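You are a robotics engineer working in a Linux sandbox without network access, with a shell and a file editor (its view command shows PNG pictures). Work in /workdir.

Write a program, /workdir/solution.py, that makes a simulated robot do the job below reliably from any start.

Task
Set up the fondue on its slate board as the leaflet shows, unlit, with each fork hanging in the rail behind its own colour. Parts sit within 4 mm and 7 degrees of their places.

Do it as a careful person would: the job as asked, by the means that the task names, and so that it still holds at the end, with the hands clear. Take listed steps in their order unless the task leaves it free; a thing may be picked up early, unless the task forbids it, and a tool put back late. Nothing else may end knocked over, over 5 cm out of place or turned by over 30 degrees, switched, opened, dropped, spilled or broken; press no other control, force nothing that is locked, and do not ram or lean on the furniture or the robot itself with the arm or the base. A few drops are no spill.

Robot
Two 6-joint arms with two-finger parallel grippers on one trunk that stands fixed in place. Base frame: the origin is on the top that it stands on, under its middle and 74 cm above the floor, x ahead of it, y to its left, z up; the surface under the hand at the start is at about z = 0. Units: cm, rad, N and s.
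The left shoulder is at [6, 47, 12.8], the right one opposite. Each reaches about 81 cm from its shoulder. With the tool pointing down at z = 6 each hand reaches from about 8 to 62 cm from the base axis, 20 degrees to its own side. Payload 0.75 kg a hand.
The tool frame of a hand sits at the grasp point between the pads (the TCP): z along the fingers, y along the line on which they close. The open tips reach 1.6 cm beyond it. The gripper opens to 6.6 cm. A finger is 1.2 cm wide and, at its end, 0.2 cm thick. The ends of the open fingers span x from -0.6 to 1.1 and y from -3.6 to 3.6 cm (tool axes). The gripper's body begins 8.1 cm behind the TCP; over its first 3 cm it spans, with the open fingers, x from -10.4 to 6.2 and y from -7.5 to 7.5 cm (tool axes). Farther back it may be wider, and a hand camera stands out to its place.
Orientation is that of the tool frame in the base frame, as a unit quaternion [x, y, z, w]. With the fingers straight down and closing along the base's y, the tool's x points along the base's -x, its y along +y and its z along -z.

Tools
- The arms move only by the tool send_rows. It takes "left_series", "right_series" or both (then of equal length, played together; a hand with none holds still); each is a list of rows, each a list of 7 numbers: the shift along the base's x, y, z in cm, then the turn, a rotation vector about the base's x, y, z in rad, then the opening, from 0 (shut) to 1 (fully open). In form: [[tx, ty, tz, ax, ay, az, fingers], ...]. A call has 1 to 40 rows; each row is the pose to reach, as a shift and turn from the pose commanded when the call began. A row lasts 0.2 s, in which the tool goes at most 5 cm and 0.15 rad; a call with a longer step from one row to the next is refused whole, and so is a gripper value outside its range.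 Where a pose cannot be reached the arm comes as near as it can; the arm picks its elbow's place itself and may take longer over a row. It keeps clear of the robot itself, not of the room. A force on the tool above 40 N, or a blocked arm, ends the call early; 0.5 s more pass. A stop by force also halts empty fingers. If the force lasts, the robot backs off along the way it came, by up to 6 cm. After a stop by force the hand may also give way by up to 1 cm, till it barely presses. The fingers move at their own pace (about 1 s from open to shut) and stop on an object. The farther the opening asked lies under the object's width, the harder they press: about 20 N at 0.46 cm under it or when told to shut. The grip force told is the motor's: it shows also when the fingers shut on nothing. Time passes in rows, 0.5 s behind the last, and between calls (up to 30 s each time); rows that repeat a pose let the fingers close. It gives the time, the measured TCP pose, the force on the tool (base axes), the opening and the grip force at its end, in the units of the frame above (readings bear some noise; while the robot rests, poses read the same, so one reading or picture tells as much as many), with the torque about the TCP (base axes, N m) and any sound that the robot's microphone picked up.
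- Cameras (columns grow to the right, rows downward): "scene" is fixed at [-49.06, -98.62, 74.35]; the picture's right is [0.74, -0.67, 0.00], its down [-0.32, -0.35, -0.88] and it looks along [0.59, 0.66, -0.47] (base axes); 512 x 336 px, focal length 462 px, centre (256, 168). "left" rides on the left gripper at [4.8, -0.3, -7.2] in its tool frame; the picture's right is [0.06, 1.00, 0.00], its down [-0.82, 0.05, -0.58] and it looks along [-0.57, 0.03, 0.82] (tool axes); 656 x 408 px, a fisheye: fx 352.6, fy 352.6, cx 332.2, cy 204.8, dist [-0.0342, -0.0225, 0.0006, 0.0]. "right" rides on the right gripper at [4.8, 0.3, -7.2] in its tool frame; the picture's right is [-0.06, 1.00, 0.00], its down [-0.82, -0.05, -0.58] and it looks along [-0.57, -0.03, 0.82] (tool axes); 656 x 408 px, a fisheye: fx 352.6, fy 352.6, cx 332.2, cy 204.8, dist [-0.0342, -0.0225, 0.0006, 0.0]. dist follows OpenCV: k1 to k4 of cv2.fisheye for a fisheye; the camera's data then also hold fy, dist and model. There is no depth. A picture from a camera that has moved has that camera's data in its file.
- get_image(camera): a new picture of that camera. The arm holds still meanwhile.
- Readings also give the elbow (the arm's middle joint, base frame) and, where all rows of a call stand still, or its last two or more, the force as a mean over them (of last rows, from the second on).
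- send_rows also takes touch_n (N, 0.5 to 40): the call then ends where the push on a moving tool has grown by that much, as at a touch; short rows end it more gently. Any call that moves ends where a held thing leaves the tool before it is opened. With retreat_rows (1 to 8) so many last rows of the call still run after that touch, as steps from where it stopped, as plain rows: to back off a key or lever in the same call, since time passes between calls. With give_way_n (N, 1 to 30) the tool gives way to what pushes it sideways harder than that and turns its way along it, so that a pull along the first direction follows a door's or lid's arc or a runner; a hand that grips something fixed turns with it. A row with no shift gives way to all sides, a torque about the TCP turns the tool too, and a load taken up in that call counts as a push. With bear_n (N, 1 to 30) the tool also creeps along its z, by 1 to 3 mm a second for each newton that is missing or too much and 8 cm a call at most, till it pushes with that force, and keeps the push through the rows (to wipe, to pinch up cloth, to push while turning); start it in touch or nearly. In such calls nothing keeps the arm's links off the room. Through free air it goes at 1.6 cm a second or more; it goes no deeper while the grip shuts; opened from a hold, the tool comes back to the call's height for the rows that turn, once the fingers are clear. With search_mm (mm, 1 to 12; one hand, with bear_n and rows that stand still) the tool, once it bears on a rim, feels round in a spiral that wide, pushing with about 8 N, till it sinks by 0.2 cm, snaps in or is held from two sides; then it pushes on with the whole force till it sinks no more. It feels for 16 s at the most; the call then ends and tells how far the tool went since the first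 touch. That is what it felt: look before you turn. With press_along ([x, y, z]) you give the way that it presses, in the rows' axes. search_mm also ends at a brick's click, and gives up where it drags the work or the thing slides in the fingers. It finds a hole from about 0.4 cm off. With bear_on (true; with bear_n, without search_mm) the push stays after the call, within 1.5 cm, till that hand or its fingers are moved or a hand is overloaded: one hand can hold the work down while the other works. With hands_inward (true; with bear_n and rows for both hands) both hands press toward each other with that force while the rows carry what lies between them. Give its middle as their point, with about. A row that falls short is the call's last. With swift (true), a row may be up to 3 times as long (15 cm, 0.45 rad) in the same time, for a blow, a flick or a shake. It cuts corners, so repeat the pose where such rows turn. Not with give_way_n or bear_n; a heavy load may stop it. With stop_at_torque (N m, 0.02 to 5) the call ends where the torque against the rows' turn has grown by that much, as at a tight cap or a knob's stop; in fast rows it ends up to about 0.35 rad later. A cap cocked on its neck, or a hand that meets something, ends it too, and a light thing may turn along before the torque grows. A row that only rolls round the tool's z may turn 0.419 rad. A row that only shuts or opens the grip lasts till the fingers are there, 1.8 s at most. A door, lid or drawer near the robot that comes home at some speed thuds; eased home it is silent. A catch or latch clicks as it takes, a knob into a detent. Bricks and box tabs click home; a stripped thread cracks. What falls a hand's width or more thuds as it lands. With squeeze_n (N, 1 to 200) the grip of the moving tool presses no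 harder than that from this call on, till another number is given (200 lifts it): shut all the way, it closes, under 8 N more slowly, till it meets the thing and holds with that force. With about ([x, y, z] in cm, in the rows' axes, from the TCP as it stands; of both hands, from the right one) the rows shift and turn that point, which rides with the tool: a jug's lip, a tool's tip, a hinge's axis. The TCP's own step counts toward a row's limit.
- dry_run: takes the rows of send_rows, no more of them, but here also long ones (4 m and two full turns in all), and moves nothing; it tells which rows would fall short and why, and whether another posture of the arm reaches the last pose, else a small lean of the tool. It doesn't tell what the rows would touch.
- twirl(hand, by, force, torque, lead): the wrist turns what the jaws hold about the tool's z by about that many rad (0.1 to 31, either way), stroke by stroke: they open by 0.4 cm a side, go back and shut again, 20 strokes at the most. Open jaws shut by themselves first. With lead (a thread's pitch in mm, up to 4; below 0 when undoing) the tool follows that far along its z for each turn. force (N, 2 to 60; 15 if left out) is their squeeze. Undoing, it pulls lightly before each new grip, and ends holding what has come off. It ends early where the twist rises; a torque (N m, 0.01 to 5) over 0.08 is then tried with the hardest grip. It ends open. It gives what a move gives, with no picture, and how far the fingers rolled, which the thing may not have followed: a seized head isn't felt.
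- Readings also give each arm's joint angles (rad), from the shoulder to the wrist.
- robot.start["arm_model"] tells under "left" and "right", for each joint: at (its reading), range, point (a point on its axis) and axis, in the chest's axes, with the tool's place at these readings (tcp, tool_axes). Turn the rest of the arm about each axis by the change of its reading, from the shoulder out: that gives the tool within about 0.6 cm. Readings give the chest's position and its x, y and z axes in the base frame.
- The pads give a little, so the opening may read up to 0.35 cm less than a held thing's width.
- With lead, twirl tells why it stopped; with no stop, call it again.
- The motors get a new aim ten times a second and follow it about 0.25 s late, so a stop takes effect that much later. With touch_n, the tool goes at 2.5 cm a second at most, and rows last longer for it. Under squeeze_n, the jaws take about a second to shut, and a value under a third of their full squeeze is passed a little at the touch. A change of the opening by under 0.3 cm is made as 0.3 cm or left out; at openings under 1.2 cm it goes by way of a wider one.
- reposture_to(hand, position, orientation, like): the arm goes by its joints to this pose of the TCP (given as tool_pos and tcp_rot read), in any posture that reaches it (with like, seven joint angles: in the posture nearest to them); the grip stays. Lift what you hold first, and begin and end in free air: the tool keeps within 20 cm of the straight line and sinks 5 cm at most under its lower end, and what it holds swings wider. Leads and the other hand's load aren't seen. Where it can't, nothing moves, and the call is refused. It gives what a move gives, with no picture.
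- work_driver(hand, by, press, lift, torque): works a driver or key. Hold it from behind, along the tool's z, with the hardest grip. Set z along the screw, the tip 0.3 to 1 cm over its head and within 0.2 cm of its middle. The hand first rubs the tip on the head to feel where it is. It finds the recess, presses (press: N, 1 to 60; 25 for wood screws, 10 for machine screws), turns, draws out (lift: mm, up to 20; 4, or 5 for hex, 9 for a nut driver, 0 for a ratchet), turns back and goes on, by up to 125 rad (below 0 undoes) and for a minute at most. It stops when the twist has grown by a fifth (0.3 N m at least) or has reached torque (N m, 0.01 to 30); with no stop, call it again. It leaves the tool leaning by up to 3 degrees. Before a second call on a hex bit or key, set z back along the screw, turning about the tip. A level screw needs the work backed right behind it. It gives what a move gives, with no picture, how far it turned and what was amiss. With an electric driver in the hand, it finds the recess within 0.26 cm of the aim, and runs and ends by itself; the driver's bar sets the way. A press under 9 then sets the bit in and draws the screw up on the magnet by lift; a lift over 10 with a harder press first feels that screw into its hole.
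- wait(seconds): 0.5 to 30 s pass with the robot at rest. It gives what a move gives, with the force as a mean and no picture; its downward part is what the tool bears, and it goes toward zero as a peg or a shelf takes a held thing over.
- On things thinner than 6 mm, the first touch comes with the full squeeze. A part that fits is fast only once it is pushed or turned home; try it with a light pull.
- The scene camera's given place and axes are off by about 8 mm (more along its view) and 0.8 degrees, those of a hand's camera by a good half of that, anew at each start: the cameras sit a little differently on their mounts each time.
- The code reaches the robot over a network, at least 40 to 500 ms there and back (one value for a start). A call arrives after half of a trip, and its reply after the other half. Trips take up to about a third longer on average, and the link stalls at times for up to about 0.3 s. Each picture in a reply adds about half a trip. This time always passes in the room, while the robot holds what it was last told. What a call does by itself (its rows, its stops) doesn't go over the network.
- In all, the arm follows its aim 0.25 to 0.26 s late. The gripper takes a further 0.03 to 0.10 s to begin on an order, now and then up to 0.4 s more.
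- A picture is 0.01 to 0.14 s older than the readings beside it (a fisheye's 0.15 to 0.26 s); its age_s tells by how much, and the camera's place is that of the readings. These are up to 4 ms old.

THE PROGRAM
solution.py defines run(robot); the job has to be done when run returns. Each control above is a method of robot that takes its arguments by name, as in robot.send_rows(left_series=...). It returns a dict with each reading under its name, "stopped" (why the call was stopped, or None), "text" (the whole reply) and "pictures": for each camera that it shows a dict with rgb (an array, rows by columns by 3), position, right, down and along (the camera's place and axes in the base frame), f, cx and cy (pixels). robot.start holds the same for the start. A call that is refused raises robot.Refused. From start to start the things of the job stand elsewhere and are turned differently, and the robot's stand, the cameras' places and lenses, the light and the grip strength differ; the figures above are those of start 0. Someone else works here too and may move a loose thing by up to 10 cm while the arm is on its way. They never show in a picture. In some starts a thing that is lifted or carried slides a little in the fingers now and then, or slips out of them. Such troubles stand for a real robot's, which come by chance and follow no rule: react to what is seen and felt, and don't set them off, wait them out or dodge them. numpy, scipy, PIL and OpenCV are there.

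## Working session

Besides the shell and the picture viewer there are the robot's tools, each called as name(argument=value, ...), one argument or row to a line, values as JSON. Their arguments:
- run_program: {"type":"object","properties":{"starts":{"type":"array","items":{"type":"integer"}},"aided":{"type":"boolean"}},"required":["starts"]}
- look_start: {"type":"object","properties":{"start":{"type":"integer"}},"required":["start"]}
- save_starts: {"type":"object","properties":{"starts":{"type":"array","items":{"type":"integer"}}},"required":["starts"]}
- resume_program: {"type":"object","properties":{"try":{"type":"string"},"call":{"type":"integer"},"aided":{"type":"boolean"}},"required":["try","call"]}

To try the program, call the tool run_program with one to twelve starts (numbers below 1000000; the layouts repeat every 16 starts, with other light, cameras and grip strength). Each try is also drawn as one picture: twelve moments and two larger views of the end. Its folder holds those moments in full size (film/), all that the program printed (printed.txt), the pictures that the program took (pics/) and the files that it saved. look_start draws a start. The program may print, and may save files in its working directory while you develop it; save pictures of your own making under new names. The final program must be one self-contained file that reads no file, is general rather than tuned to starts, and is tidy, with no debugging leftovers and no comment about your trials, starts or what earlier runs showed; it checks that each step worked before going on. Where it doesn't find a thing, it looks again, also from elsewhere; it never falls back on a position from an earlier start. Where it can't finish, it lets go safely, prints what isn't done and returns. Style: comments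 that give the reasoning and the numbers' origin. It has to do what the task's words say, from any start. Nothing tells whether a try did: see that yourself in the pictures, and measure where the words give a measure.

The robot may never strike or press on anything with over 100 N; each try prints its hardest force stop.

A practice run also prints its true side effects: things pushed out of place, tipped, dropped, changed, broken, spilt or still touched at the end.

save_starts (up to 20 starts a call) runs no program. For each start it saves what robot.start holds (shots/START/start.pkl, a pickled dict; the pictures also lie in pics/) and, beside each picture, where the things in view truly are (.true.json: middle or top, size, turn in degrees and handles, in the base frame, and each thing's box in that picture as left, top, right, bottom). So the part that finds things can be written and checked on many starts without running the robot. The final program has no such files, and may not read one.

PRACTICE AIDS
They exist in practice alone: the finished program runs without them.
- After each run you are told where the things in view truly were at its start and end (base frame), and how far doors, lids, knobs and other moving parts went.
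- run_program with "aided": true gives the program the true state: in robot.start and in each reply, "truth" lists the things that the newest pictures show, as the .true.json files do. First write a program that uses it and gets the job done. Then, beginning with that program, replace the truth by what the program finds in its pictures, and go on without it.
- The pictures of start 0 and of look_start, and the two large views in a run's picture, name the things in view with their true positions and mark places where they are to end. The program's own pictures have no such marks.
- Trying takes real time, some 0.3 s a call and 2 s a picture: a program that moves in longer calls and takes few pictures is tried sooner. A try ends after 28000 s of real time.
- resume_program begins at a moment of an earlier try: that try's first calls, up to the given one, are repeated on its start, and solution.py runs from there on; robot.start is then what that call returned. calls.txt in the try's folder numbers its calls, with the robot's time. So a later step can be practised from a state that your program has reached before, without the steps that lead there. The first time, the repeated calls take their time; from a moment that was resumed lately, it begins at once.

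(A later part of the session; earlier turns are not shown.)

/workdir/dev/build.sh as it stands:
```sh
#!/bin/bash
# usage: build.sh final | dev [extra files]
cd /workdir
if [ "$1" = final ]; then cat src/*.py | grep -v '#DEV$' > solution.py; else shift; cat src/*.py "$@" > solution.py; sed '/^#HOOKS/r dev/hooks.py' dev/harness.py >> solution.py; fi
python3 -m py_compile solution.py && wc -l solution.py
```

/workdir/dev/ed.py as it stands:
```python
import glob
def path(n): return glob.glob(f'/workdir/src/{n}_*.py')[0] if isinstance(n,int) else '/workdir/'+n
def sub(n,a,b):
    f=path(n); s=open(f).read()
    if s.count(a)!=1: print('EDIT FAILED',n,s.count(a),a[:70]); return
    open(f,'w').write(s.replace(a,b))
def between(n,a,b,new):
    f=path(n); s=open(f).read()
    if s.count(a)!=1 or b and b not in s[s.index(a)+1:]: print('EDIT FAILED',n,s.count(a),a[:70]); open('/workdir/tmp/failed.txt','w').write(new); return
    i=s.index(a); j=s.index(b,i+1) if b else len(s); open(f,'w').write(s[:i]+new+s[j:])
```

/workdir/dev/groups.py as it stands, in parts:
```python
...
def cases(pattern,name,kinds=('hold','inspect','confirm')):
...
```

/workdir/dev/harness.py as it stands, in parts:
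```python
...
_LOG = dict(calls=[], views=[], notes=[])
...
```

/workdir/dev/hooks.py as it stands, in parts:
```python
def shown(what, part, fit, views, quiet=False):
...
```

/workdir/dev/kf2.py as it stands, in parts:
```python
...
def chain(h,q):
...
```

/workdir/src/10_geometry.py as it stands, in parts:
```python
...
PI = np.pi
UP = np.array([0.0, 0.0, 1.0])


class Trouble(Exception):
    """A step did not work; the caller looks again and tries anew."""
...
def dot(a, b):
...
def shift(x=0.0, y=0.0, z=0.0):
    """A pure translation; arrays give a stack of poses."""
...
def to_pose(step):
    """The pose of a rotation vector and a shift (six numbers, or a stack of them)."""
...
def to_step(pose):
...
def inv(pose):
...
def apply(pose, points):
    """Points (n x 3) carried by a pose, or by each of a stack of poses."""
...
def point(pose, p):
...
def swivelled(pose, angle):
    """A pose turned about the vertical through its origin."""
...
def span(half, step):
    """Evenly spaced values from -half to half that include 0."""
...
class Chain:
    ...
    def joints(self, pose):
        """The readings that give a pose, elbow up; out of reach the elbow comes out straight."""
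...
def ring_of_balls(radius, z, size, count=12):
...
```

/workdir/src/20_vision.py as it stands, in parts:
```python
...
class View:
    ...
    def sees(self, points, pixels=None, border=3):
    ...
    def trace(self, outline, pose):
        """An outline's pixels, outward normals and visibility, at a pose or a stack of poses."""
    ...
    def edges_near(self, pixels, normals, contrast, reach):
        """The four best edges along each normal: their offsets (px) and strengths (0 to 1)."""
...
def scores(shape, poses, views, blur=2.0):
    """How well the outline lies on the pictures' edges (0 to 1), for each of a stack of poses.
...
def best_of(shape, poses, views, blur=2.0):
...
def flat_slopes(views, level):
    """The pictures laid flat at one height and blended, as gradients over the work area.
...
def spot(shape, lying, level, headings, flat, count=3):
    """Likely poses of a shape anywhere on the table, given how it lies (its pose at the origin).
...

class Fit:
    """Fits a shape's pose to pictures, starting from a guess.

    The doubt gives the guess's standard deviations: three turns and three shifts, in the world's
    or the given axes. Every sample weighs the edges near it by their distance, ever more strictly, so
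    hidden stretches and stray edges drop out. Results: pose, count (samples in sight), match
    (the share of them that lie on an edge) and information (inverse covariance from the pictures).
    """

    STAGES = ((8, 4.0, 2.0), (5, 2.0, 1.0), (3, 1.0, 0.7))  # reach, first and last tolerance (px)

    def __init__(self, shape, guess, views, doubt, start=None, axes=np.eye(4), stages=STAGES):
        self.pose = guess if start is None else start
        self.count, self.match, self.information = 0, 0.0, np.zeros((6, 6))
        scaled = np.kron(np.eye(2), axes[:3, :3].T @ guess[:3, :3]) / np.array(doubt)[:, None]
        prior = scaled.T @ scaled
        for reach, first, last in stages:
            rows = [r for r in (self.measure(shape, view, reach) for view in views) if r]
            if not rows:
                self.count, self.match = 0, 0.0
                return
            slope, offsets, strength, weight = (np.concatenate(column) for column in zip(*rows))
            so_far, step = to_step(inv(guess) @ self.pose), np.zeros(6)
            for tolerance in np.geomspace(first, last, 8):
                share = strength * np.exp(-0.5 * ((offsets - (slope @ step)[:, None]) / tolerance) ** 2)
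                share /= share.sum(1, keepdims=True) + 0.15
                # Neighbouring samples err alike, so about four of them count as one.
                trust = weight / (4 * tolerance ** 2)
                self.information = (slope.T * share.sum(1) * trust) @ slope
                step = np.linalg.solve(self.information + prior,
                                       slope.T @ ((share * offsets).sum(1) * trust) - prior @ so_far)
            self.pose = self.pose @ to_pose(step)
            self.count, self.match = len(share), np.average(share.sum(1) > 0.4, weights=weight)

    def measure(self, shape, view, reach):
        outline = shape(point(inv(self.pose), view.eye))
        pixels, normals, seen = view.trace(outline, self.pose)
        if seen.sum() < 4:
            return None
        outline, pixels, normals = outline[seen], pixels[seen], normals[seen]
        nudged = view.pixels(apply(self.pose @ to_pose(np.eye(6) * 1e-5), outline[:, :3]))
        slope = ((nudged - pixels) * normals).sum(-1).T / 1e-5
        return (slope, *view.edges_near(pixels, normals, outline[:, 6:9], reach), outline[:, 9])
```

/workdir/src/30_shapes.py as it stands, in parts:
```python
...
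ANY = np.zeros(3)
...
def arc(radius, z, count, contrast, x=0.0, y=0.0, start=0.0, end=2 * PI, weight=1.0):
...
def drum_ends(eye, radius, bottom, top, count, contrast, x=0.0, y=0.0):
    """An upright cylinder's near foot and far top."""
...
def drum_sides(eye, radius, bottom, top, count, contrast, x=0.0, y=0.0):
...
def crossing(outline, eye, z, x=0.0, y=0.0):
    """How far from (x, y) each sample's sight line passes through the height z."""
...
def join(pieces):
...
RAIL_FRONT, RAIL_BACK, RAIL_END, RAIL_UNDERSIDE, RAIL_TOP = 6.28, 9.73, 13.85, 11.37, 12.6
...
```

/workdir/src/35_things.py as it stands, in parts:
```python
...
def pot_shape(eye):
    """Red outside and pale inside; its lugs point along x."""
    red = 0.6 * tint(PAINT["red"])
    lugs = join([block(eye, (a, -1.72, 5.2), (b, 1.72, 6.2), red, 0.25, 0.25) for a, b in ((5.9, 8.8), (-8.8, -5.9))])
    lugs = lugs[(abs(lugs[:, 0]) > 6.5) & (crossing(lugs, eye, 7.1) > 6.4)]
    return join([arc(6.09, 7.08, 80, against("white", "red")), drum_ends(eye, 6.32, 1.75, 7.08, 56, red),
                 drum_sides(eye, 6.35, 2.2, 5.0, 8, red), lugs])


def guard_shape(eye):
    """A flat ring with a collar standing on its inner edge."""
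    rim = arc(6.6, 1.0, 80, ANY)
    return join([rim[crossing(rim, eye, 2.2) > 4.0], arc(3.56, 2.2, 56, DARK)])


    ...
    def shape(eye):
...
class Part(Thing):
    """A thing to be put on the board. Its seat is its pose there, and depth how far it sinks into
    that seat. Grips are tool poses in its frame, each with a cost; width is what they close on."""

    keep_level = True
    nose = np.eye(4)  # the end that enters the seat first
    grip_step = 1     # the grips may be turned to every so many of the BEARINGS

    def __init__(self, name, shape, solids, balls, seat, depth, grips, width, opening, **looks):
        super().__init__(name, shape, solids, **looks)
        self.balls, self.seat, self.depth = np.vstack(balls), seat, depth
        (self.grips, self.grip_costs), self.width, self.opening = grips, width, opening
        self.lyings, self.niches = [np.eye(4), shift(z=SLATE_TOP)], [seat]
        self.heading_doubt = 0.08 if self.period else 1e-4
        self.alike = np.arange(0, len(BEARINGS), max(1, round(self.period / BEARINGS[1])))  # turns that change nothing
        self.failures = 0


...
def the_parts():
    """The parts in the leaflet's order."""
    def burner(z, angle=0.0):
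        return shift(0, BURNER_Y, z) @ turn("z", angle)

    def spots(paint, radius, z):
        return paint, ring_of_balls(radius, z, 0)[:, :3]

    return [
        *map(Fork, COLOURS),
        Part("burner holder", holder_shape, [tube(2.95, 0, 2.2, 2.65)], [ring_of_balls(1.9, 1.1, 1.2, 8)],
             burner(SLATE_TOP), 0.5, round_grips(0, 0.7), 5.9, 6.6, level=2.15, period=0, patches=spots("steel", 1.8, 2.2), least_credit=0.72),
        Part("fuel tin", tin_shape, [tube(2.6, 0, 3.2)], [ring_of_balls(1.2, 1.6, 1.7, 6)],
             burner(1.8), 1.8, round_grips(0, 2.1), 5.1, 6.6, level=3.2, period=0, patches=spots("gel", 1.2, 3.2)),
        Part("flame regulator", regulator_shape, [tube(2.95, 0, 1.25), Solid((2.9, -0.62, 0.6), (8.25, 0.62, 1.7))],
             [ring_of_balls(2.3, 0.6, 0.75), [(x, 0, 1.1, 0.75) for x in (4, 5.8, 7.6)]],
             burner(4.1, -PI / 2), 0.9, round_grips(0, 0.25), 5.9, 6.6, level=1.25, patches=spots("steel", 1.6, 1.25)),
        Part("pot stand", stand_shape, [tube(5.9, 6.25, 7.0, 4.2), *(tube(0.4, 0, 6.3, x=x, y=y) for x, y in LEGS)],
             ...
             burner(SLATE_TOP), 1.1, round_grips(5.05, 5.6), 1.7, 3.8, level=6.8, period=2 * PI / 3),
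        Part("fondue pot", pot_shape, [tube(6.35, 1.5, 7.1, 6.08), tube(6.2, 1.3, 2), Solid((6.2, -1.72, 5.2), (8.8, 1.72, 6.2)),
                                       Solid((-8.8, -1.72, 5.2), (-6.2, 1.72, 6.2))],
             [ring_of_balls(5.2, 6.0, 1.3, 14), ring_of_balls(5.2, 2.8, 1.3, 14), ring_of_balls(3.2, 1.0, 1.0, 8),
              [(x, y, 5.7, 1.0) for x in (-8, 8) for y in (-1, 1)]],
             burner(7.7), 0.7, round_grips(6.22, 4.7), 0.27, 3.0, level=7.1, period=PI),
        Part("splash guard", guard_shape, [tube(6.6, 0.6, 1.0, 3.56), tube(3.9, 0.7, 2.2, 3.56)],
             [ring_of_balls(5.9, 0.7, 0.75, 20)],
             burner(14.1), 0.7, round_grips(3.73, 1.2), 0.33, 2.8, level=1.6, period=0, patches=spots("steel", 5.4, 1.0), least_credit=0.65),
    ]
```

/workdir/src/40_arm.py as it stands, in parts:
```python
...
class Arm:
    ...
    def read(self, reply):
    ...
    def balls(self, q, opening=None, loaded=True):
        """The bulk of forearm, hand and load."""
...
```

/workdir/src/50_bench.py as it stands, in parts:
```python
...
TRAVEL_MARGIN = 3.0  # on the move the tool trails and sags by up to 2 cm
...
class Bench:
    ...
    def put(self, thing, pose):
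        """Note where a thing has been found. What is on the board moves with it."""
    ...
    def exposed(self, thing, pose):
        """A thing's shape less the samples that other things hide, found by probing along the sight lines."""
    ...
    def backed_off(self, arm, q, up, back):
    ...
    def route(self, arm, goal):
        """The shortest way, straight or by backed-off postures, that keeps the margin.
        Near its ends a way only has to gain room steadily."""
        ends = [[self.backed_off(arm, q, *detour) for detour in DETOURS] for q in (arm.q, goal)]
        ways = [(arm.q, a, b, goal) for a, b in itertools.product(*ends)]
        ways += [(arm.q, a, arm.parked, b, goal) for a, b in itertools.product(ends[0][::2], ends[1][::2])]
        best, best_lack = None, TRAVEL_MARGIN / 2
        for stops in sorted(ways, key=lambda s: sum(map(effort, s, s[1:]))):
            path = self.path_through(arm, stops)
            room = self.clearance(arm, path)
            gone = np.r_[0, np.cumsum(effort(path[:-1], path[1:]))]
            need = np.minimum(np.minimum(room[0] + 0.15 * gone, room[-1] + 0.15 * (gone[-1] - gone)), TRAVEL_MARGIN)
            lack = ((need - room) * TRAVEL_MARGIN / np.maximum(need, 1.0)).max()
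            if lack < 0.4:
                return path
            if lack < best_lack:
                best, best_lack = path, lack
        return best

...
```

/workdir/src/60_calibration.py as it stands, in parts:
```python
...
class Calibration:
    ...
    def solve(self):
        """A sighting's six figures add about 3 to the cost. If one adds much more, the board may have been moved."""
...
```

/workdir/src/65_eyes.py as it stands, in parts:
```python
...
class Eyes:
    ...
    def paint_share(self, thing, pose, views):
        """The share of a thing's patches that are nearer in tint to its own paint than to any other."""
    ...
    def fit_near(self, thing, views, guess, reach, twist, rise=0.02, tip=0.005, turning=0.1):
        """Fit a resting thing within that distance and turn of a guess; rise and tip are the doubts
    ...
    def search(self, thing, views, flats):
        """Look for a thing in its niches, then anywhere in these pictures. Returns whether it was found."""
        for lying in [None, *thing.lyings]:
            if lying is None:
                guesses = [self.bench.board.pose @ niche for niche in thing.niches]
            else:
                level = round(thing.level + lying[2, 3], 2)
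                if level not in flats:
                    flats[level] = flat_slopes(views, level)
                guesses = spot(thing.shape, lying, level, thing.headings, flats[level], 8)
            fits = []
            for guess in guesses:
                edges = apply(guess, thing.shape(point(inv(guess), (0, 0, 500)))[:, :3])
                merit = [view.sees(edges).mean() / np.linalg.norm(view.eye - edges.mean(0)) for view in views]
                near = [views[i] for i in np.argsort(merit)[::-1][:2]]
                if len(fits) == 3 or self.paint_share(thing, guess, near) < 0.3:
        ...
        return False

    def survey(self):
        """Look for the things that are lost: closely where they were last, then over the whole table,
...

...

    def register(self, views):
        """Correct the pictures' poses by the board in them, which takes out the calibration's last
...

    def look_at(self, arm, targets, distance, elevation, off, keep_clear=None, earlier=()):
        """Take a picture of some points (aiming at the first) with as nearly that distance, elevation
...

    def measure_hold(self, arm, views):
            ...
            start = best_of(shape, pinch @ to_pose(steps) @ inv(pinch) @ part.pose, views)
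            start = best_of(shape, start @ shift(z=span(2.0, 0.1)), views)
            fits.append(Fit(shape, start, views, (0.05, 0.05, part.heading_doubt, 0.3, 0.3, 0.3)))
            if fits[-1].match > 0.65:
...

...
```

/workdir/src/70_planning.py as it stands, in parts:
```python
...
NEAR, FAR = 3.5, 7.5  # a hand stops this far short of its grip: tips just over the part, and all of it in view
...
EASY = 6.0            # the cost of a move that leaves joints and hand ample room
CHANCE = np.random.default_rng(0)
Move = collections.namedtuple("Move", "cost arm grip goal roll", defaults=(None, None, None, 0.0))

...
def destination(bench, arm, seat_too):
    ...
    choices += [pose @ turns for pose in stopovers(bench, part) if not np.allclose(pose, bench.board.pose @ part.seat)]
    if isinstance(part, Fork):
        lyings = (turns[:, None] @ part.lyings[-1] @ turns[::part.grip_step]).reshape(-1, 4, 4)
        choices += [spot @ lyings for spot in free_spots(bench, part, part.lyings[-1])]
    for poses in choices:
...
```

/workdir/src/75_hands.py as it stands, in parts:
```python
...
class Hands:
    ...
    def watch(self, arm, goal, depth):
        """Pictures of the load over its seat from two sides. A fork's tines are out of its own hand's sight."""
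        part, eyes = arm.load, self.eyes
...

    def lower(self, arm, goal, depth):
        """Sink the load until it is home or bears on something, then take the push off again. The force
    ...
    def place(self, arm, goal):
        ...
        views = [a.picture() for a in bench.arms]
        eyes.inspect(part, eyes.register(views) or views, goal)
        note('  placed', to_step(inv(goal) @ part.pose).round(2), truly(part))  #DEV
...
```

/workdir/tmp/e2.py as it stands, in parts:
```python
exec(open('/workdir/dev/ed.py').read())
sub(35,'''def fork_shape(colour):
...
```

View /workdir/tmp/a.png

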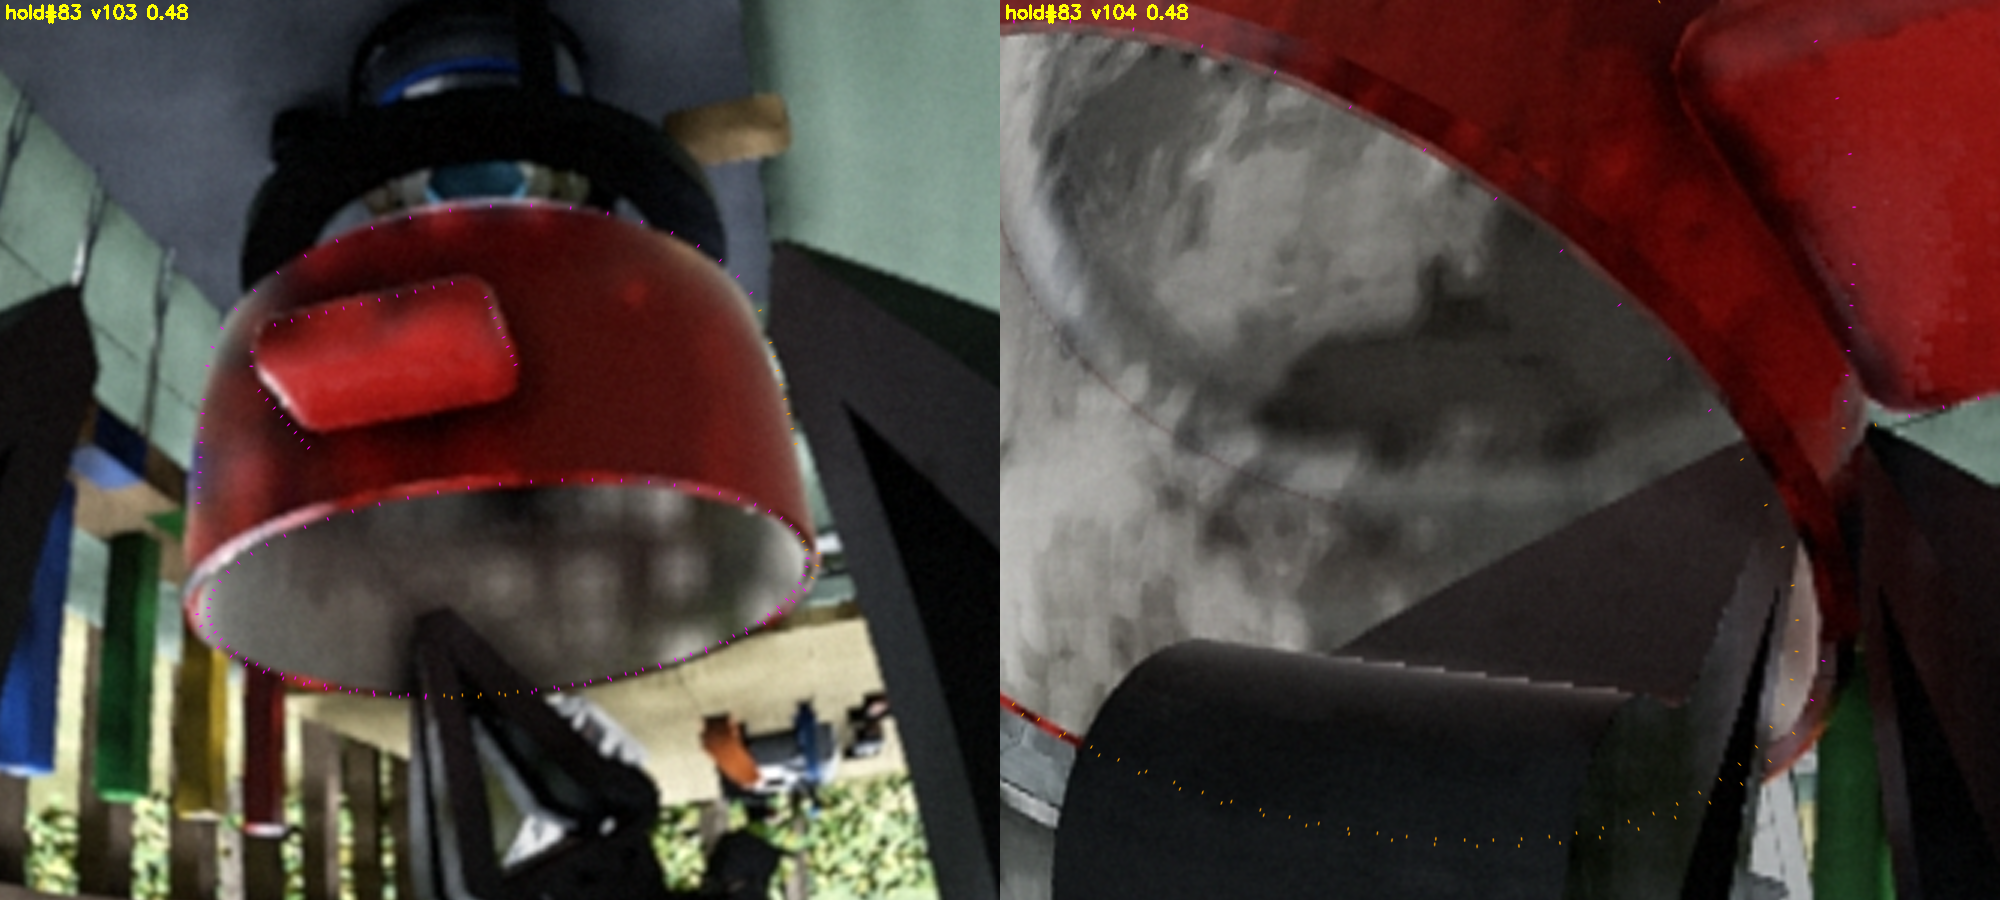

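```bash
cd /workdir && cat > tmp/e3.py <<'E'
exec(open('/workdir/dev/ed.py').read())
between(20,"        slope = ((nudged - pixels)",None,'''        slope = ((nudged - pixels) * normals).sum(-1).T / 1e-5
        offsets, strength = view.edges_near(pixels, normals, outline[:, 6:9], reach)
        # Nearer than 18 cm a pixel is finer than the shapes are true (0.5 mm), so it counts for less.
        scale = np.minimum(np.linalg.norm(apply(self.pose, outline[:, :3]) - view.eye, axis=1, keepdims=True) / 18, 1)
        return slope * scale, offsets * scale, strength, outline[:, 9]


''')
between(35,"    lugs = lugs[(abs(lugs","def guard_shape",'''    lugs = lugs[(abs(lugs[:, 0]) > 6.5) & (crossing(lugs, eye, 7.1) > 6.4)]
    lugs[np.minimum(crossing(lugs, eye, 1.8), crossing(lugs, eye, 4.0)) < 6.3, 6:9] = ANY  # seen against the red wall
    return join([arc(6.09, 7.08, 80, -red), drum_ends(eye, 6.36, 1.9, 7.08, 56, red),
                 drum_sides(eye, 6.36, 2.2, 5.0, 8, red), lugs])


''')
sub(35,'''    return [
        *map(Fork''','''    parts = [
        *map(Fork''')
sub(35,'''least_credit=0.65),
    ]
''','''least_credit=0.65),
    ]
    parts[-1].landmark = parts[-2]
    return parts
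''')
sub(35,'''    grip_step = 1     # the grips''','''    landmark = None   # what it is aimed by instead of the board, where that is hidden
    grip_step = 1     # the grips''')
between(65,"    def register(self","    def look_at(",'''    def register(self, views, landmark=None):
        """Correct the pictures' poses by the board in them (or by a seated part), which takes out the
        calibration's last millimetres. Returns those that show enough of it."""
        board, good = self.bench.board, []
        thing, pose = (landmark, board.pose @ landmark.seat) if landmark else (board, board.pose)
        fits = [Fit(self.bench.exposed(thing, pose), pose, [view], (0.005,) * 3 + (0.2,) * 3) for view in views]
        for view, fit in zip(views, fits):
            if fit.count < 60 or fit.match < 0.6 or np.linalg.norm((fit.pose - pose)[:3, 3]) > 0.5: shown('register', thing, fit, [view])  #DEV
            if fit.count >= 50 and fit.match > 0.45 and np.linalg.norm((fit.pose - pose)[:2, 3]) < 0.7:
                view.place(pose @ inv(fit.pose) @ view.pose)
                good.append(view)
        if not good and any(fit.count >= 50 for fit in fits):
            board.lost = True
            raise Trouble(f"the {thing.name} is not where it was")
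        return good

''')
sub(65,'''            start = best_of(shape, start @ shift(z=span(2.0, 0.1)), views)
''','''            if isinstance(part, Fork):
                start = best_of(shape, start @ shift(z=span(2.0, 0.1)), views)
''')
between(65,"        for lying in [None, *thing.lyings]:","    def survey(",'''        best, board = None, self.bench.board.pose
        for lying in [None, *thing.lyings]:
            if lying is None:
                guesses = [board @ niche for niche in thing.niches
                           if thing.pose is not None and np.linalg.norm((board @ niche - thing.pose)[:2, 3]) < 3]
            else:
                level = round(thing.level + lying[2, 3], 2)
                if level not in flats:
                    flats[level] = flat_slopes(views, level)
                guesses = spot(thing.shape, lying, level, thing.headings, flats[level], 8)
            for fit in itertools.islice(self.try_out(thing, guesses, views), 3):
                best = fit if best is None or fit.credit > best.credit else best
            if best and best.credit > 0.8:
                break
        if best: shown('search ' + thing.name, thing, best, best.views, quiet=best.credit > thing.least_credit + 0.1 and len(_LOG['views']) < 40 or best.credit < thing.least_credit - 0.15)  #DEV
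        if best and best.credit > thing.least_credit:
            self.bench.put(thing, best.pose)
        return not thing.lost

    def try_out(self, thing, guesses, views):
        """Fit each guess that has the right colour to the two pictures that show it best."""
        for guess in guesses:
            edges = apply(guess, thing.shape(point(inv(guess), (0, 0, 500)))[:, :3])
            merit = [view.sees(edges).mean() / np.linalg.norm(view.eye - edges.mean(0)) for view in views]
            near = [views[i] for i in np.argsort(merit)[::-1][:2]]
            if self.paint_share(thing, guess, near) < 0.3:
                continue
            if thing.period and 1 < thing.level < RAIL_TOP:  # handle, legs and lugs lie off the level that was searched
                turns = [swivelled(guess, a) for a in np.arange(0, thing.period, 0.06)]
                guess = max(turns, key=lambda pose: scores(thing.shape, pose[None], near)[0])
            fit = self.fit_near(thing, near, guess, 5.0 if thing is self.bench.leaflet else 0.4, 0.05)
            fit.views = near  #DEV
            yield fit

''')
between(75,'''        """Pictures of the load over''',"    def lower(",'''        """Two pictures of the load over its seat, by the other hand. The load's own hand is too
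        near to see enough of it, or of the board."""
        part, eyes = arm.load, self.eyes
        bulk = np.vstack([arm.balls(arm.chain.joints(goal @ inv(arm.hold) @ shift(z=-back)), part.opening) for back in (0, NEAR)])
        if isinstance(part, Fork):
            sight = apply(goal, [(0, 0, z) for z in (2, 0.3, 6, 12)]), 17, 0.55, 0.35
        else:
            radius = np.hypot(*part.balls[0, :2])
            sight = apply(goal, [(0, 0, depth + 1), *ring_of_balls(radius, part.level + 1, 0, 6)[:, :3]]), 18 + radius, 0.75, 0.4
        views = eyes.look_at(arm.other, *sight, bulk)
        return eyes.register(views + eyes.look_at(arm.other, *sight, bulk, views), part.landmark)

''')
sub(75,"eyes.register(views) or views, goal)","depth and eyes.register(views, part.landmark) or views, goal)")
sub(50,'''        best, best_lack = None, TRAVEL_MARGIN / 2
        for stops in sorted(ways, key=lambda s: sum(map(effort, s, s[1:]))):
''','''        ways.sort(key=lambda stops: sum(map(effort, stops, stops[1:])))
        by_chance = ((arm.q, *(self.backed_off(arm, q, *CHANCE.uniform(0, (22, reach))) for q, reach in
                               ((arm.q, 12), (CHANCE.uniform(0, 1, 6) * (goal - arm.q) + arm.q, 28), (goal, 12))), goal)
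                     for _ in range(100))
        best, best_lack = None, TRAVEL_MARGIN / 2
        for stops in itertools.chain(ways, by_chance):
''')
sub(50,"The shortest way, straight or by backed-off postures, that keeps the margin.\n","The shortest way, straight or by backed-off postures, that keeps the margin; else one found by chance.\n")
sub(70,"CHANCE = np.random.default_rng(0)\n","")
sub(10,"UP = np.array([0.0, 0.0, 1.0])\n","UP = np.array([0.0, 0.0, 1.0])\nCHANCE = np.random.default_rng(0)\n")
E
python3 tmp/e3.py; cat > dev/refit.py <<'E'
exec(open('/workdir/dev/groups.py').read().split("if __name__")[0])
for name in sys.argv[2:]:
    out=[]
    for c in cases(sys.argv[1],name,('hold','inspect','confirm','search')):
        ms=[Fit(c['bench'].exposed(c['thing'],c['pose']),c['pose'],[v],(.03,.03,.05,.2,.2,.2)).match for v in c['views']]
        out.append(f"{c['what'][0]}{c['match']*100:.0f}>"+'/'.join(f'{m*100:.0f}' for m in ms))
    print(name,*out)
E
OMP_NUM_THREADS=1 python3 dev/refit.py "015*" "fondue pot"; cat dev/t_find.py; dev/build.sh dev
```

```text
fondue pot s8>9/12 s61>65/78 c50>70 c62>73 h48>52/82 i50>69/61 s7>7/12 s68>69/64 c84>94 c92>94 h48>53 h50>40 i57>80/44 c81>84 c78>89 h54>62 i52>84/73 s5>4/5 s64>84/68 c60>77 c53>66 h60>54 i53>55 s9>10/9 s65>70/80 c70>85 c79>84 h58>57 i54>78/65
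exec(open('dev/load.py').read())
for d in sys.argv[1:]:
    R=Run(d); V=R.tagged('survey'); T=first_truth(R); E=Eyes(R.bench); flats={}
    T['flame regulator']=T['flame regulator']@shift(x=-2.65); T['leaflet']=T['leaflet']@shift(y=-9.65)
    for c,x in zip(('yellow','blue','purple','red','white','green'),np.arange(-10.5,11,4.2)): T[c+' fork']=T['fork rest']@shift(x,.2,1.8)@turn('z',PI)@turn('x',PI/2)
    print(d)
    for t in R.bench.things[1:]:
        t0=time.time(); F=E.search(t,V,flats)
        print(f'  {t.name[:12]:12} {time.time()-t0:.1f}s',end=' ')
        for f in F:
            e=(f.pose-T[t.name])[:3,3]; ok=np.linalg.norm(e)<1.5
            print((f'<{e} {np.degrees(wrap(heading(f.pose)-heading(T[t.name]),t.period if t.period and "fork"!=t.name[-4:] else 2*PI)) if t.period else 0:.1f}> ' if ok else '')+f'{f.count}/{f.match:.2f}/{f.paint:.1f}',end='  ')
        print()
1949 solution.py
```

```bash
cd /workdir && cat > tmp/e4.py <<'E'
exec(open('/workdir/dev/ed.py').read())
between(20,"class Fit:",None,'''class Fit:
    """Fits a shape's pose to pictures, starting from a guess.

    The doubt gives the guess's standard deviations: three turns and three shifts in the world's
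    axes. Every sample weighs the edges near it by their distance, ever more strictly, so hidden
    stretches and stray edges drop out. Results: pose, count (samples in sight), match (the share
    of them that lie on an edge) and information (the inverse covariance that the pictures give).
    """

    STAGES = ((8, 4.0, 2.0), (5, 2.0, 1.0), (4, 1.0, 0.7))  # reach, first and last tolerance (px)
    DISCORD = 1.0  # px by which each of several pictures may be off against the others

    def __init__(self, shape, guess, views, doubt):
        self.pose, self.count, self.match, self.information = guess, 0, 0.0, np.zeros((6, 6))
        scaled = np.kron(np.eye(2), guess[:3, :3]) / np.array(doubt)[:, None]
        prior = np.eye(6 + 2 * len(views)) / (self.DISCORD if len(views) > 1 else 1e-3) ** 2
        prior[:6, :6] = scaled.T @ scaled
        step = np.zeros(len(prior))  # of the pose, and each picture's offset
        for reach, first, last in self.STAGES:
            rows = [row for row in (self.measure(shape, views, i, reach) for i in range(len(views))) if row]
            if not rows:
                self.count, self.match = 0, 0.0
                return
            slope, offsets, strength, weight = (np.concatenate(column) for column in zip(*rows))
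            pull = prior[:, :6] @ to_step(inv(guess) @ self.pose)
            for tolerance in np.geomspace(first, last, 8):
                share = strength * np.exp(-0.5 * ((offsets - (slope @ step)[:, None]) / tolerance) ** 2)
                share /= share.sum(1, keepdims=True) + 0.15
                trust = weight / (4 * tolerance ** 2)  # neighbouring samples err alike; about four count as one
                information = (slope.T * share.sum(1) * trust) @ slope
                step = np.linalg.solve(information + prior, slope.T @ ((share * offsets).sum(1) * trust) - pull)
            self.pose, self.information = self.pose @ to_pose(step[:6]), information[:6, :6]
            self.count, self.match = len(share), np.average(share.sum(1) > 0.4, weights=weight)
            step[:6] = 0

    def measure(self, shape, views, index, reach):
        """For each sample in one picture: how it moves with the unknowns, and the edges near it."""
        view = views[index]
        outline = shape(point(inv(self.pose), view.eye))
        pixels, normals, seen = view.trace(outline, self.pose)
        if seen.sum() < 4:
            return None
        outline, pixels, normals = outline[seen], pixels[seen], normals[seen]
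        nudged = view.pixels(apply(self.pose @ to_pose(np.eye(6) * 1e-5), outline[:, :3]))
        slope = np.c_[dot(nudged - pixels, normals).T / 1e-5, np.kron(np.eye(len(views))[index], normals)]
        offsets, strength = view.edges_near(pixels, normals, outline[:, 6:9], reach)
        # Nearer than 18 cm a pixel is finer than the shapes are true (0.5 mm), so it counts for less.
        scale = np.minimum(np.linalg.norm(apply(self.pose, outline[:, :3]) - view.eye, axis=1, keepdims=True) / 18, 1)
        return slope * scale, offsets * scale, strength, outline[:, 9]


''')
E
python3 tmp/e4.py; sed -i 's/for v in c\[.views.\]\]/for v in c["views"]]+[Fit(c["bench"].exposed(c["thing"],c["pose"]),c["pose"],c["views"],(.03,.03,.05,.2,.2,.2)).match]*(len(c["views"])>1)/' dev/refit.py; OMP_NUM_THREADS=1 python3 dev/refit.py "015*" "fondue pot" "splash guard"; dev/build.sh dev
```

```text
fondue pot s8>9/12/11 s61>67/78/73 c50>70 c62>73 h48>52/82/55 i50>69/61/57 s7>7/12/10 s68>68/64/67 c84>95 c92>94 h48>54 h50>40 i57>80/43/56 c81>84 c78>88 h54>62 i52>84/72/73 s5>4/5/5 s64>84/72/75 c60>77 c53>61 h60>55 i53>56 s9>10/10/9 s65>68/81/72 c70>85 c79>84 h58>55 i54>78/65/62
splash guard s99>97/100/99 c100>100 c100>100 h84>84 i84>77/88/84 s97>95/99/97 c95>95 c98>98 i69>100 c96>96 c98>99 s66>67/100/69 c38>45 s43>52/55/53 s53>72/40/61 s39>23/24/28 s43>52/55/53 s87>87/88/87 c100>100 c98>98 i100>100/100/100 s99>97/99/99 c96>96 c100>100 h97>97 i96>96 c100>100 c96>96 i88>76/100/88 c100>100 c99>99 h79>79 i86>69/99/86 s100>99/100/100 c100>100 c100>100 h83>83 i82>71/90/81
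1952 solution.py
```

run_program(
  starts=[4,5,6,7,8,9],
  aided=true,
)

```text
start 4: the program ran to its end; ended at 881 s after 733 calls; force stops 0; side effects: none; picture: runs/016_start4/film.png
truly, at the start (base frame, cm): fondue board middle [41.5, -10.5, 6.3], turned -91.0 degrees; burner holder middle [19.6, -1.9, 1.1], turned -173.0 degrees; fuel tin middle [18.5, 11.6, 1.6], turned -99.0 degrees; flame regulator middle [18.7, -22.6, 0.9], turned -68.0 degrees; pot stand middle [29.5, 13.5, 3.5], turned -85.0 degrees; fondue pot middle [53.6, 22.5, 3.6], turned 152.0 degrees; splash guard middle [23.4, 29.8, 1.1], turned -12.0 degrees; fondue fork middle [41.5, -46.5, 1.8], turned -73.0 degrees; fondue fork middle [37.9, -34.4, 1.8], turned -73.0 degrees; fondue fork middle [43.9, -54.5, 1.8], turned -73.0 degrees; fondue fork middle [39.1, -38.4, 1.8], turned -73.0 degrees; fondue fork middle [42.7, -50.5, 1.8], turned -73.0 degrees; fondue fork middle [40.3, -42.5, 1.8], turned -73.0 degrees; fork rest middle [42.2, -44.1, 0.8], turned -73.0 degrees; leaflet middle [67.3, -36.4, 13.3], turned -90.0 degrees
truly, at the end (base frame, cm): fondue board middle [41.5, -10.5, 6.3], turned -91.0 degrees; burner holder middle [39.3, -10.4, 2.5], turned -145.0 degrees; flame regulator middle [36.8, -10.5, 5.0], turned 180.0 degrees; pot stand middle [39.4, -10.5, 4.9], turned -91.0 degrees; fondue pot middle [39.5, -10.5, 11.3], turned 86.0 degrees; splash guard middle [39.4, -10.5, 15.2], turned -116.0 degrees; fondue fork middle [41.5, -46.5, 1.8], turned -73.0 degrees; fondue fork middle [37.9, -34.4, 1.8], turned -73.0 degrees; fondue fork middle [50.0, -8.6, 11.3], turned -89.0 degrees; fondue fork middle [50.0, -12.6, 11.3], turned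 -92.0 degrees; fondue fork middle [49.9, -16.6, 11.3], turned -88.0 degrees; fondue fork middle [49.9, -20.6, 11.3], turned -92.0 degrees; fork rest middle [42.2, -44.1, 0.8], turned -73.0 degrees
Setback: neither hand can take the red fork to its place.
Setback: neither hand can take the red fork to its place.
Setback: neither hand can take the red fork to its place.
Setback: neither hand can take the red fork to its place.
Setback: neither hand can take the red fork to its place.
Setback: neither hand can take the red fork to its place.
Setback: neither hand can take the red fork to its place.
Setback: neither hand can take the red fork to its place.
Setback: neither hand can take the yellow fork to its place.
Setback: neither hand can take the yellow fork to its place.
Setback: neither hand can take the yellow fork to its place.
Setback: neither hand can take the yellow fork to its place.
Setback: neither hand can take the yellow fork to its place.
Setback: neither hand can take the yellow fork to its place.
Setback: neither hand can take the yellow fork to its place.
Setback: neither hand can take the yellow fork to its place.
Setback: neither hand can take the red fork to its place.
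Setback: neither hand can take the red fork to its place.
Setback: neither hand can take the red fork to its place.
Setback: neither hand can take the red fork to its place.
Setback: neither hand can take the red fork to its place.
Setback: neither hand can take the red fork to its place.
Setback: neither hand can take the red fork to its place.
Setback: neither hand can take the red fork to its place.
Setback: neither hand can take the yellow fork to its place.
Setback: neither hand can take the yellow fork to its place.
Setback: neither hand can take the yellow fork to its place.
Setback: neither hand can take the yellow fork to its place.
Setback: neither hand can take the yellow fork to its place.
Setback: neither hand can take the yellow fork to its place.
Setback: neither hand can take the yellow fork to its place.
Setback: neither hand can take the yellow fork to its place.
Not in place: red fork, yellow fork.

start 5: the program ran to its end; ended at 1179 s after 832 calls; force stops 0; side effects: none; picture: runs/016_start5/film.png
truly, at the start (base frame, cm): fondue board middle [35.5, 5.5, 6.3], turned -89.0 degrees; burner holder middle [14.9, 8.8, 1.1], turned 106.0 degrees; fuel tin middle [17.5, 0.8, 1.6], turned -178.0 degrees; flame regulator middle [12.9, -7.9, 0.9], turned 171.0 degrees; pot stand middle [8.6, 21.2, 3.5], turned -101.0 degrees; fondue pot middle [46.8, 36.8, 3.6], turned -165.0 degrees; splash guard middle [27.9, 56.6, 1.1], turned 171.0 degrees; fondue fork middle [37.7, -27.9, 1.8], turned -91.0 degrees; fondue fork middle [37.9, -15.3, 1.8], turned -91.0 degrees; fondue fork middle [37.6, -36.3, 1.8], turned -91.0 degrees; fondue fork middle [37.8, -19.5, 1.8], turned -91.0 degrees; fondue fork middle [37.6, -32.1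, 1.8], turned -91.0 degrees; fondue fork middle [37.7, -23.7, 1.8], turned -91.0 degrees; fork rest middle [39.0, -25.8, 0.8], turned -91.0 degrees; leaflet middle [64.0, -27.8, 13.3], turned -82.0 degrees
truly, at the end (base frame, cm): fondue board middle [35.5, 5.5, 6.3], turned -89.0 degrees; burner holder middle [33.3, 5.4, 2.5], turned 17.0 degrees; fuel tin middle [33.3, 5.4, 3.4], turned -11.0 degrees; flame regulator middle [30.7, 5.5, 5.0], turned -179.0 degrees; pot stand middle [33.3, 5.5, 4.9], turned 151.0 degrees; fondue pot middle [33.2, 5.6, 11.3], turned 90.0 degrees; splash guard middle [33.3, 5.6, 15.2], turned -23.0 degrees; fondue fork middle [43.7, 15.7, 11.3], turned -89.0 degrees; fondue fork middle [37.9, -15.3, 1.8], turned -91.0 degrees; fondue fork middle [43.9, 7.8, 11.3], turned -92.0 degrees; fondue fork middle [37.8, -19.5, 1.8], turned -91.0 degrees; fondue fork middle [44.1, -0.3, 11.3], turned -78.0 degrees; fondue fork middle [44.2, -4.3, 11.3], turned -89.0 degrees; fork rest middle [39.0, -25.8, 0.8], turned -91.0 degrees
Setback: neither hand can take the yellow fork to its place.
Setback: neither hand can take the yellow fork to its place.
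Setback: neither hand can take the yellow fork to its place.
Setback: neither hand can take the yellow fork to its place.
Setback: neither hand can take the yellow fork to its place.
Setback: neither hand can take the yellow fork to its place.
Setback: neither hand can take the yellow fork to its place.
Setback: neither hand can take the yellow fork to its place.
Setback: neither hand can take the blue fork to its place.
Setback: neither hand can take the blue fork to its place.
Setback: neither hand can take the blue fork to its place.
Setback: neither hand can take the blue fork to its place.
Setback: neither hand can take the blue fork to its place.
Setback: neither hand can take the blue fork to its place.
Setback: neither hand can take the blue fork to its place.
Setback: neither hand can take the blue fork to its place.
Setback: neither hand can take the yellow fork to its place.
Setback: neither hand can take the yellow fork to its place.
Setback: neither hand can take the yellow fork to its place.
Setback: neither hand can take the yellow fork to its place.
Setback: neither hand can take the yellow fork to its place.
Setback: neither hand can take the yellow fork to its place.
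Setback: neither hand can take the yellow fork to its place.
Setback: neither hand can take the yellow fork to its place.
Setback: neither hand can take the blue fork to its place.
Setback: neither hand can take the blue fork to its place.
Setback: neither hand can take the blue fork to its place.
Setback: neither hand can take the blue fork to its place.
Setback: neither hand can take the blue fork to its place.
Setback: neither hand can take the blue fork to its place.
Setback: neither hand can take the blue fork to its place.
Setback: neither hand can take the blue fork to its place.
Not in place: yellow fork, blue fork.

start 6: the program ran to its end; ended at 1427 s after 1360 calls; force stops 0; side effects: none; picture: runs/016_start6/film.png
truly, at the start (base frame, cm): fondue board middle [39.9, -3.5, 6.3], turned -91.0 degrees; burner holder middle [18.0, 10.2, 1.1], turned -14.0 degrees; fuel tin middle [14.7, -9.3, 1.6], turned 145.0 degrees; flame regulator middle [23.7, -7.3, 0.9], turned -88.0 degrees; pot stand middle [29.5, 19.5, 3.5], turned -91.0 degrees; fondue pot middle [48.6, 26.1, 3.6], turned -53.0 degrees; splash guard middle [27.2, 44.5, 1.1], turned 165.0 degrees; fondue fork middle [28.5, -38.3, 1.8], turned -71.0 degrees; fondue fork middle [24.3, -26.4, 1.8], turned -71.0 degrees; fondue fork middle [31.3, -46.2, 1.8], turned -71.0 degrees; fondue fork middle [25.7, -30.3, 1.8], turned -71.0 degrees; fondue fork middle [29.9, -42.2, 1.8], turned -71.0 degrees; fondue fork middle [27.1, -34.3, 1.8], turned -71.0 degrees; fork rest middle [29.0, -35.8, 0.8], turned -71.0 degrees; leaflet middle [65.0, -34.7, 13.3], turned -81.0 degrees
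truly, at the end (base frame, cm): fondue board middle [39.9, -3.5, 6.3], turned -91.0 degrees; burner holder middle [37.8, -3.4, 2.5], turned -75.0 degrees; fuel tin middle [37.8, -3.4, 3.4], turned 25.0 degrees; flame regulator middle [35.0, -3.5, 5.0], turned 179.0 degrees; pot stand middle [37.7, -3.4, 4.9], turned 149.0 degrees; fondue pot middle [37.7, -3.4, 11.3], turned -90.0 degrees; splash guard middle [37.5, -3.4, 15.2], turned 11.0 degrees; fondue fork middle [48.4, 6.3, 11.3], turned -90.0 degrees; fondue fork middle [48.5, 2.4, 11.3], turned -92.0 degrees; fondue fork middle [48.3, -1.6, 11.3], turned -89.0 degrees; fondue fork middle [48.2, -5.6, 11.3], turned -97.0 degrees; fondue fork middle [48.2, -9.6, 11.3], turned -88.0 degrees; fondue fork middle [48.2, -13.7, 11.3], turned -92.0 degrees; fork rest middle [29.0, -35.8, 0.8], turned -71.0 degrees
Setback: the blue fork does not go in.
Setback: the blue fork does not go in.
Setback: the pot stand is not where it was.
The fondue is set up.

start 7: the program ran to its end; ended at 1451 s after 1206 calls; force stops 0; side effects: none; picture: runs/016_start7/film.png
truly, at the start (base frame, cm): fondue board middle [37.5, 6.2, 6.3], turned -90.0 degrees; burner holder middle [13.9, 8.8, 1.1], turned -151.0 degrees; fuel tin middle [21.9, 18.2, 1.6], turned 137.0 degrees; flame regulator middle [14.6, -3.1, 0.9], turned 172.0 degrees; pot stand middle [30.2, 34.2, 3.5], turned -176.0 degrees; fondue pot middle [48.5, 40.4, 3.6], turned -62.0 degrees; splash guard middle [27.5, 53.8, 1.1], turned -74.0 degrees; fondue fork middle [29.9, -26.0, 1.8], turned -97.0 degrees; fondue fork middle [31.5, -13.5, 1.8], turned -97.0 degrees; fondue fork middle [28.9, -34.4, 1.8], turned -97.0 degrees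; fondue fork middle [31.0, -17.7, 1.8], turned -97.0 degrees; fondue fork middle [29.4, -30.2, 1.8], turned -97.0 degrees; fondue fork middle [30.4, -21.9, 1.8], turned -97.0 degrees; fork rest middle [31.5, -24.1, 0.8], turned -97.0 degrees; leaflet middle [54.1, -32.9, 13.3], turned -88.0 degrees
truly, at the end (base frame, cm): fondue board middle [43.2, 7.3, 6.3], turned -89.0 degrees; burner holder middle [41.0, 7.3, 2.5], turned -76.0 degrees; fuel tin middle [41.0, 7.3, 3.4], turned -119.0 degrees; flame regulator middle [38.4, 7.2, 5.0], turned -179.0 degrees; pot stand middle [40.9, 7.2, 4.9], turned 31.0 degrees; fondue pot middle [41.0, 7.2, 11.3], turned -88.0 degrees; splash guard middle [41.0, 7.3, 15.2], turned 3.0 degrees; fondue fork middle [51.4, 17.4, 11.3], turned -87.0 degrees; fondue fork middle [51.4, 13.5, 11.3], turned -89.0 degrees; fondue fork middle [51.6, 9.4, 11.3], turned -87.0 degrees; fondue fork middle [51.6, 5.5, 11.3], turned -91.0 degrees; fondue fork middle [51.7, 1.5, 11.3], turned -89.0 degrees; fondue fork middle [51.8, -2.6, 11.3], turned -87.0 degrees; leaflet middle [54.1, -32.9, 13.3], turned -88.0 degrees; fork rest middle [31.5, -24.1, 0.8], turned -97.0 degrees
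Setback: the burner holder is not where it was.
Setback: the burner holder is not where it was.
Setback: the burner holder is nowhere in sight.
The fondue is set up.

start 8: the program ran to its end; ended at 1337 s after 983 calls; force stops 0; side effects: none; picture: runs/016_start8/film.png
truly, at the start (base frame, cm): fondue board middle [51.8, 0.7, 6.3], turned -9.0 degrees; burner holder middle [35.0, 22.3, 1.1], turned -3.0 degrees; fuel tin middle [21.2, -4.1, 1.6], turned 64.0 degrees; flame regulator middle [21.0, -25.6, 0.9], turned -82.0 degrees; pot stand middle [22.5, 20.0, 3.5], turned -115.0 degrees; fondue pot middle [54.9, 28.3, 3.6], turned -71.0 degrees; splash guard middle [28.5, 42.6, 1.1], turned 41.0 degrees; fondue fork middle [34.7, -38.7, 1.8], turned -96.0 degrees; fondue fork middle [36.1, -26.2, 1.8], turned -96.0 degrees; fondue fork middle [33.8, -47.0, 1.8], turned -96.0 degrees; fondue fork middle [35.6, -30.3, 1.8], turned -96.0 degrees; fondue fork middle [34.2, -42.9, 1.8], turned -96.0 degrees; fondue fork middle [35.2, -34.5, 1.8], turned -96.0 degrees; fork rest middle [36.2, -36.7, 0.8], turned -96.0 degrees; leaflet middle [58.7, -36.3, 13.3], turned -98.0 degrees
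truly, at the end (base frame, cm): fondue board middle [51.8, 0.7, 6.3], turned -9.0 degrees; burner holder middle [51.5, -1.5, 2.5], turned 106.0 degrees; fuel tin middle [51.5, -1.5, 3.4], turned -17.0 degrees; flame regulator middle [51.3, -4.1, 5.0], turned -97.0 degrees; pot stand middle [51.4, -1.4, 4.9], turned -9.0 degrees; fondue pot middle [51.5, -1.4, 11.3], turned -9.0 degrees; splash guard middle [51.6, -1.5, 15.2], turned -76.0 degrees; fondue fork middle [43.2, 10.6, 11.3], turned -11.0 degrees; fondue fork middle [47.3, 9.9, 11.3], turned -8.0 degrees; fondue fork middle [51.1, 9.3, 11.3], turned -11.0 degrees; fondue fork middle [55.1, 8.7, 11.3], turned -7.0 degrees; fondue fork middle [59.1, 8.1, 11.3], turned -9.0 degrees; fondue fork middle [63.0, 7.4, 11.3], turned -8.0 degrees; fork rest middle [36.2, -36.7, 0.8], turned -96.0 degrees; leaflet middle [58.7, -36.3, 13.3], turned -98.0 degrees
Setback: the pot stand is not where it was.
The fondue is set up.

start 9: the program ran to its end; ended at 1522 s after 1249 calls; force stops 6, the hardest at 40 N; side effects: none; picture: runs/016_start9/film.png
truly, at the start (base frame, cm): fondue board middle [41.9, 5.3, 6.3], turned -91.0 degrees; burner holder middle [17.3, 12.9, 1.1], turned 148.0 degrees; fuel tin middle [14.7, 28.7, 1.6], turned -1.0 degrees; flame regulator middle [23.1, 1.3, 0.9], turned 139.0 degrees; pot stand middle [26.8, 28.0, 3.5], turned -86.0 degrees; fondue pot middle [66.1, 22.1, 3.6], turned 28.0 degrees; splash guard middle [38.6, 54.1, 1.1], turned -180.0 degrees; fondue fork middle [25.2, -27.2, 1.8], turned -112.0 degrees; fondue fork middle [30.0, -15.6, 1.8], turned -112.0 degrees; fondue fork middle [22.0, -35.0, 1.8], turned -112.0 degrees; fondue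 fork middle [28.4, -19.5, 1.8], turned -112.0 degrees; fondue fork middle [23.6, -31.1, 1.8], turned -112.0 degrees; fondue fork middle [26.8, -23.4, 1.8], turned -112.0 degrees; fork rest middle [27.2, -25.8, 0.8], turned -112.0 degrees; leaflet middle [67.1, -21.0, 13.3], turned -81.0 degrees
truly, at the end (base frame, cm): fondue board middle [41.9, 5.3, 6.3], turned -91.0 degrees; burner holder middle [39.6, 5.3, 2.5], turned -79.0 degrees; fuel tin middle [39.6, 5.3, 3.4], turned -78.0 degrees; flame regulator middle [37.1, 5.3, 5.0], turned 179.0 degrees; pot stand middle [39.7, 5.3, 4.9], turned 149.0 degrees; fondue pot middle [39.7, 5.3, 11.3], turned 89.0 degrees; splash guard middle [39.7, 5.3, 15.2], turned -2.0 degrees; fondue fork middle [50.5, 15.1, 11.3], turned -94.0 degrees; fondue fork middle [50.5, 11.1, 11.3], turned -92.0 degrees; fondue fork middle [50.3, 7.1, 11.3], turned -94.0 degrees; fondue fork middle [50.3, 3.1, 11.3], turned -93.0 degrees; fondue fork middle [50.2, -0.9, 11.3], turned -92.0 degrees; fondue fork middle [50.1, -4.8, 11.3], turned -89.0 degrees; fork rest middle [27.2, -25.8, 0.8], turned -112.0 degrees
Setback: the burner holder is not where it was.
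Setback: the left arm was stopped.
Setback: the left arm was stopped.
Setback: the left arm was stopped.
Setback: the left arm was stopped.
Setback: the left arm was stopped.
Setback: the left arm was stopped.
The fondue is set up.
```

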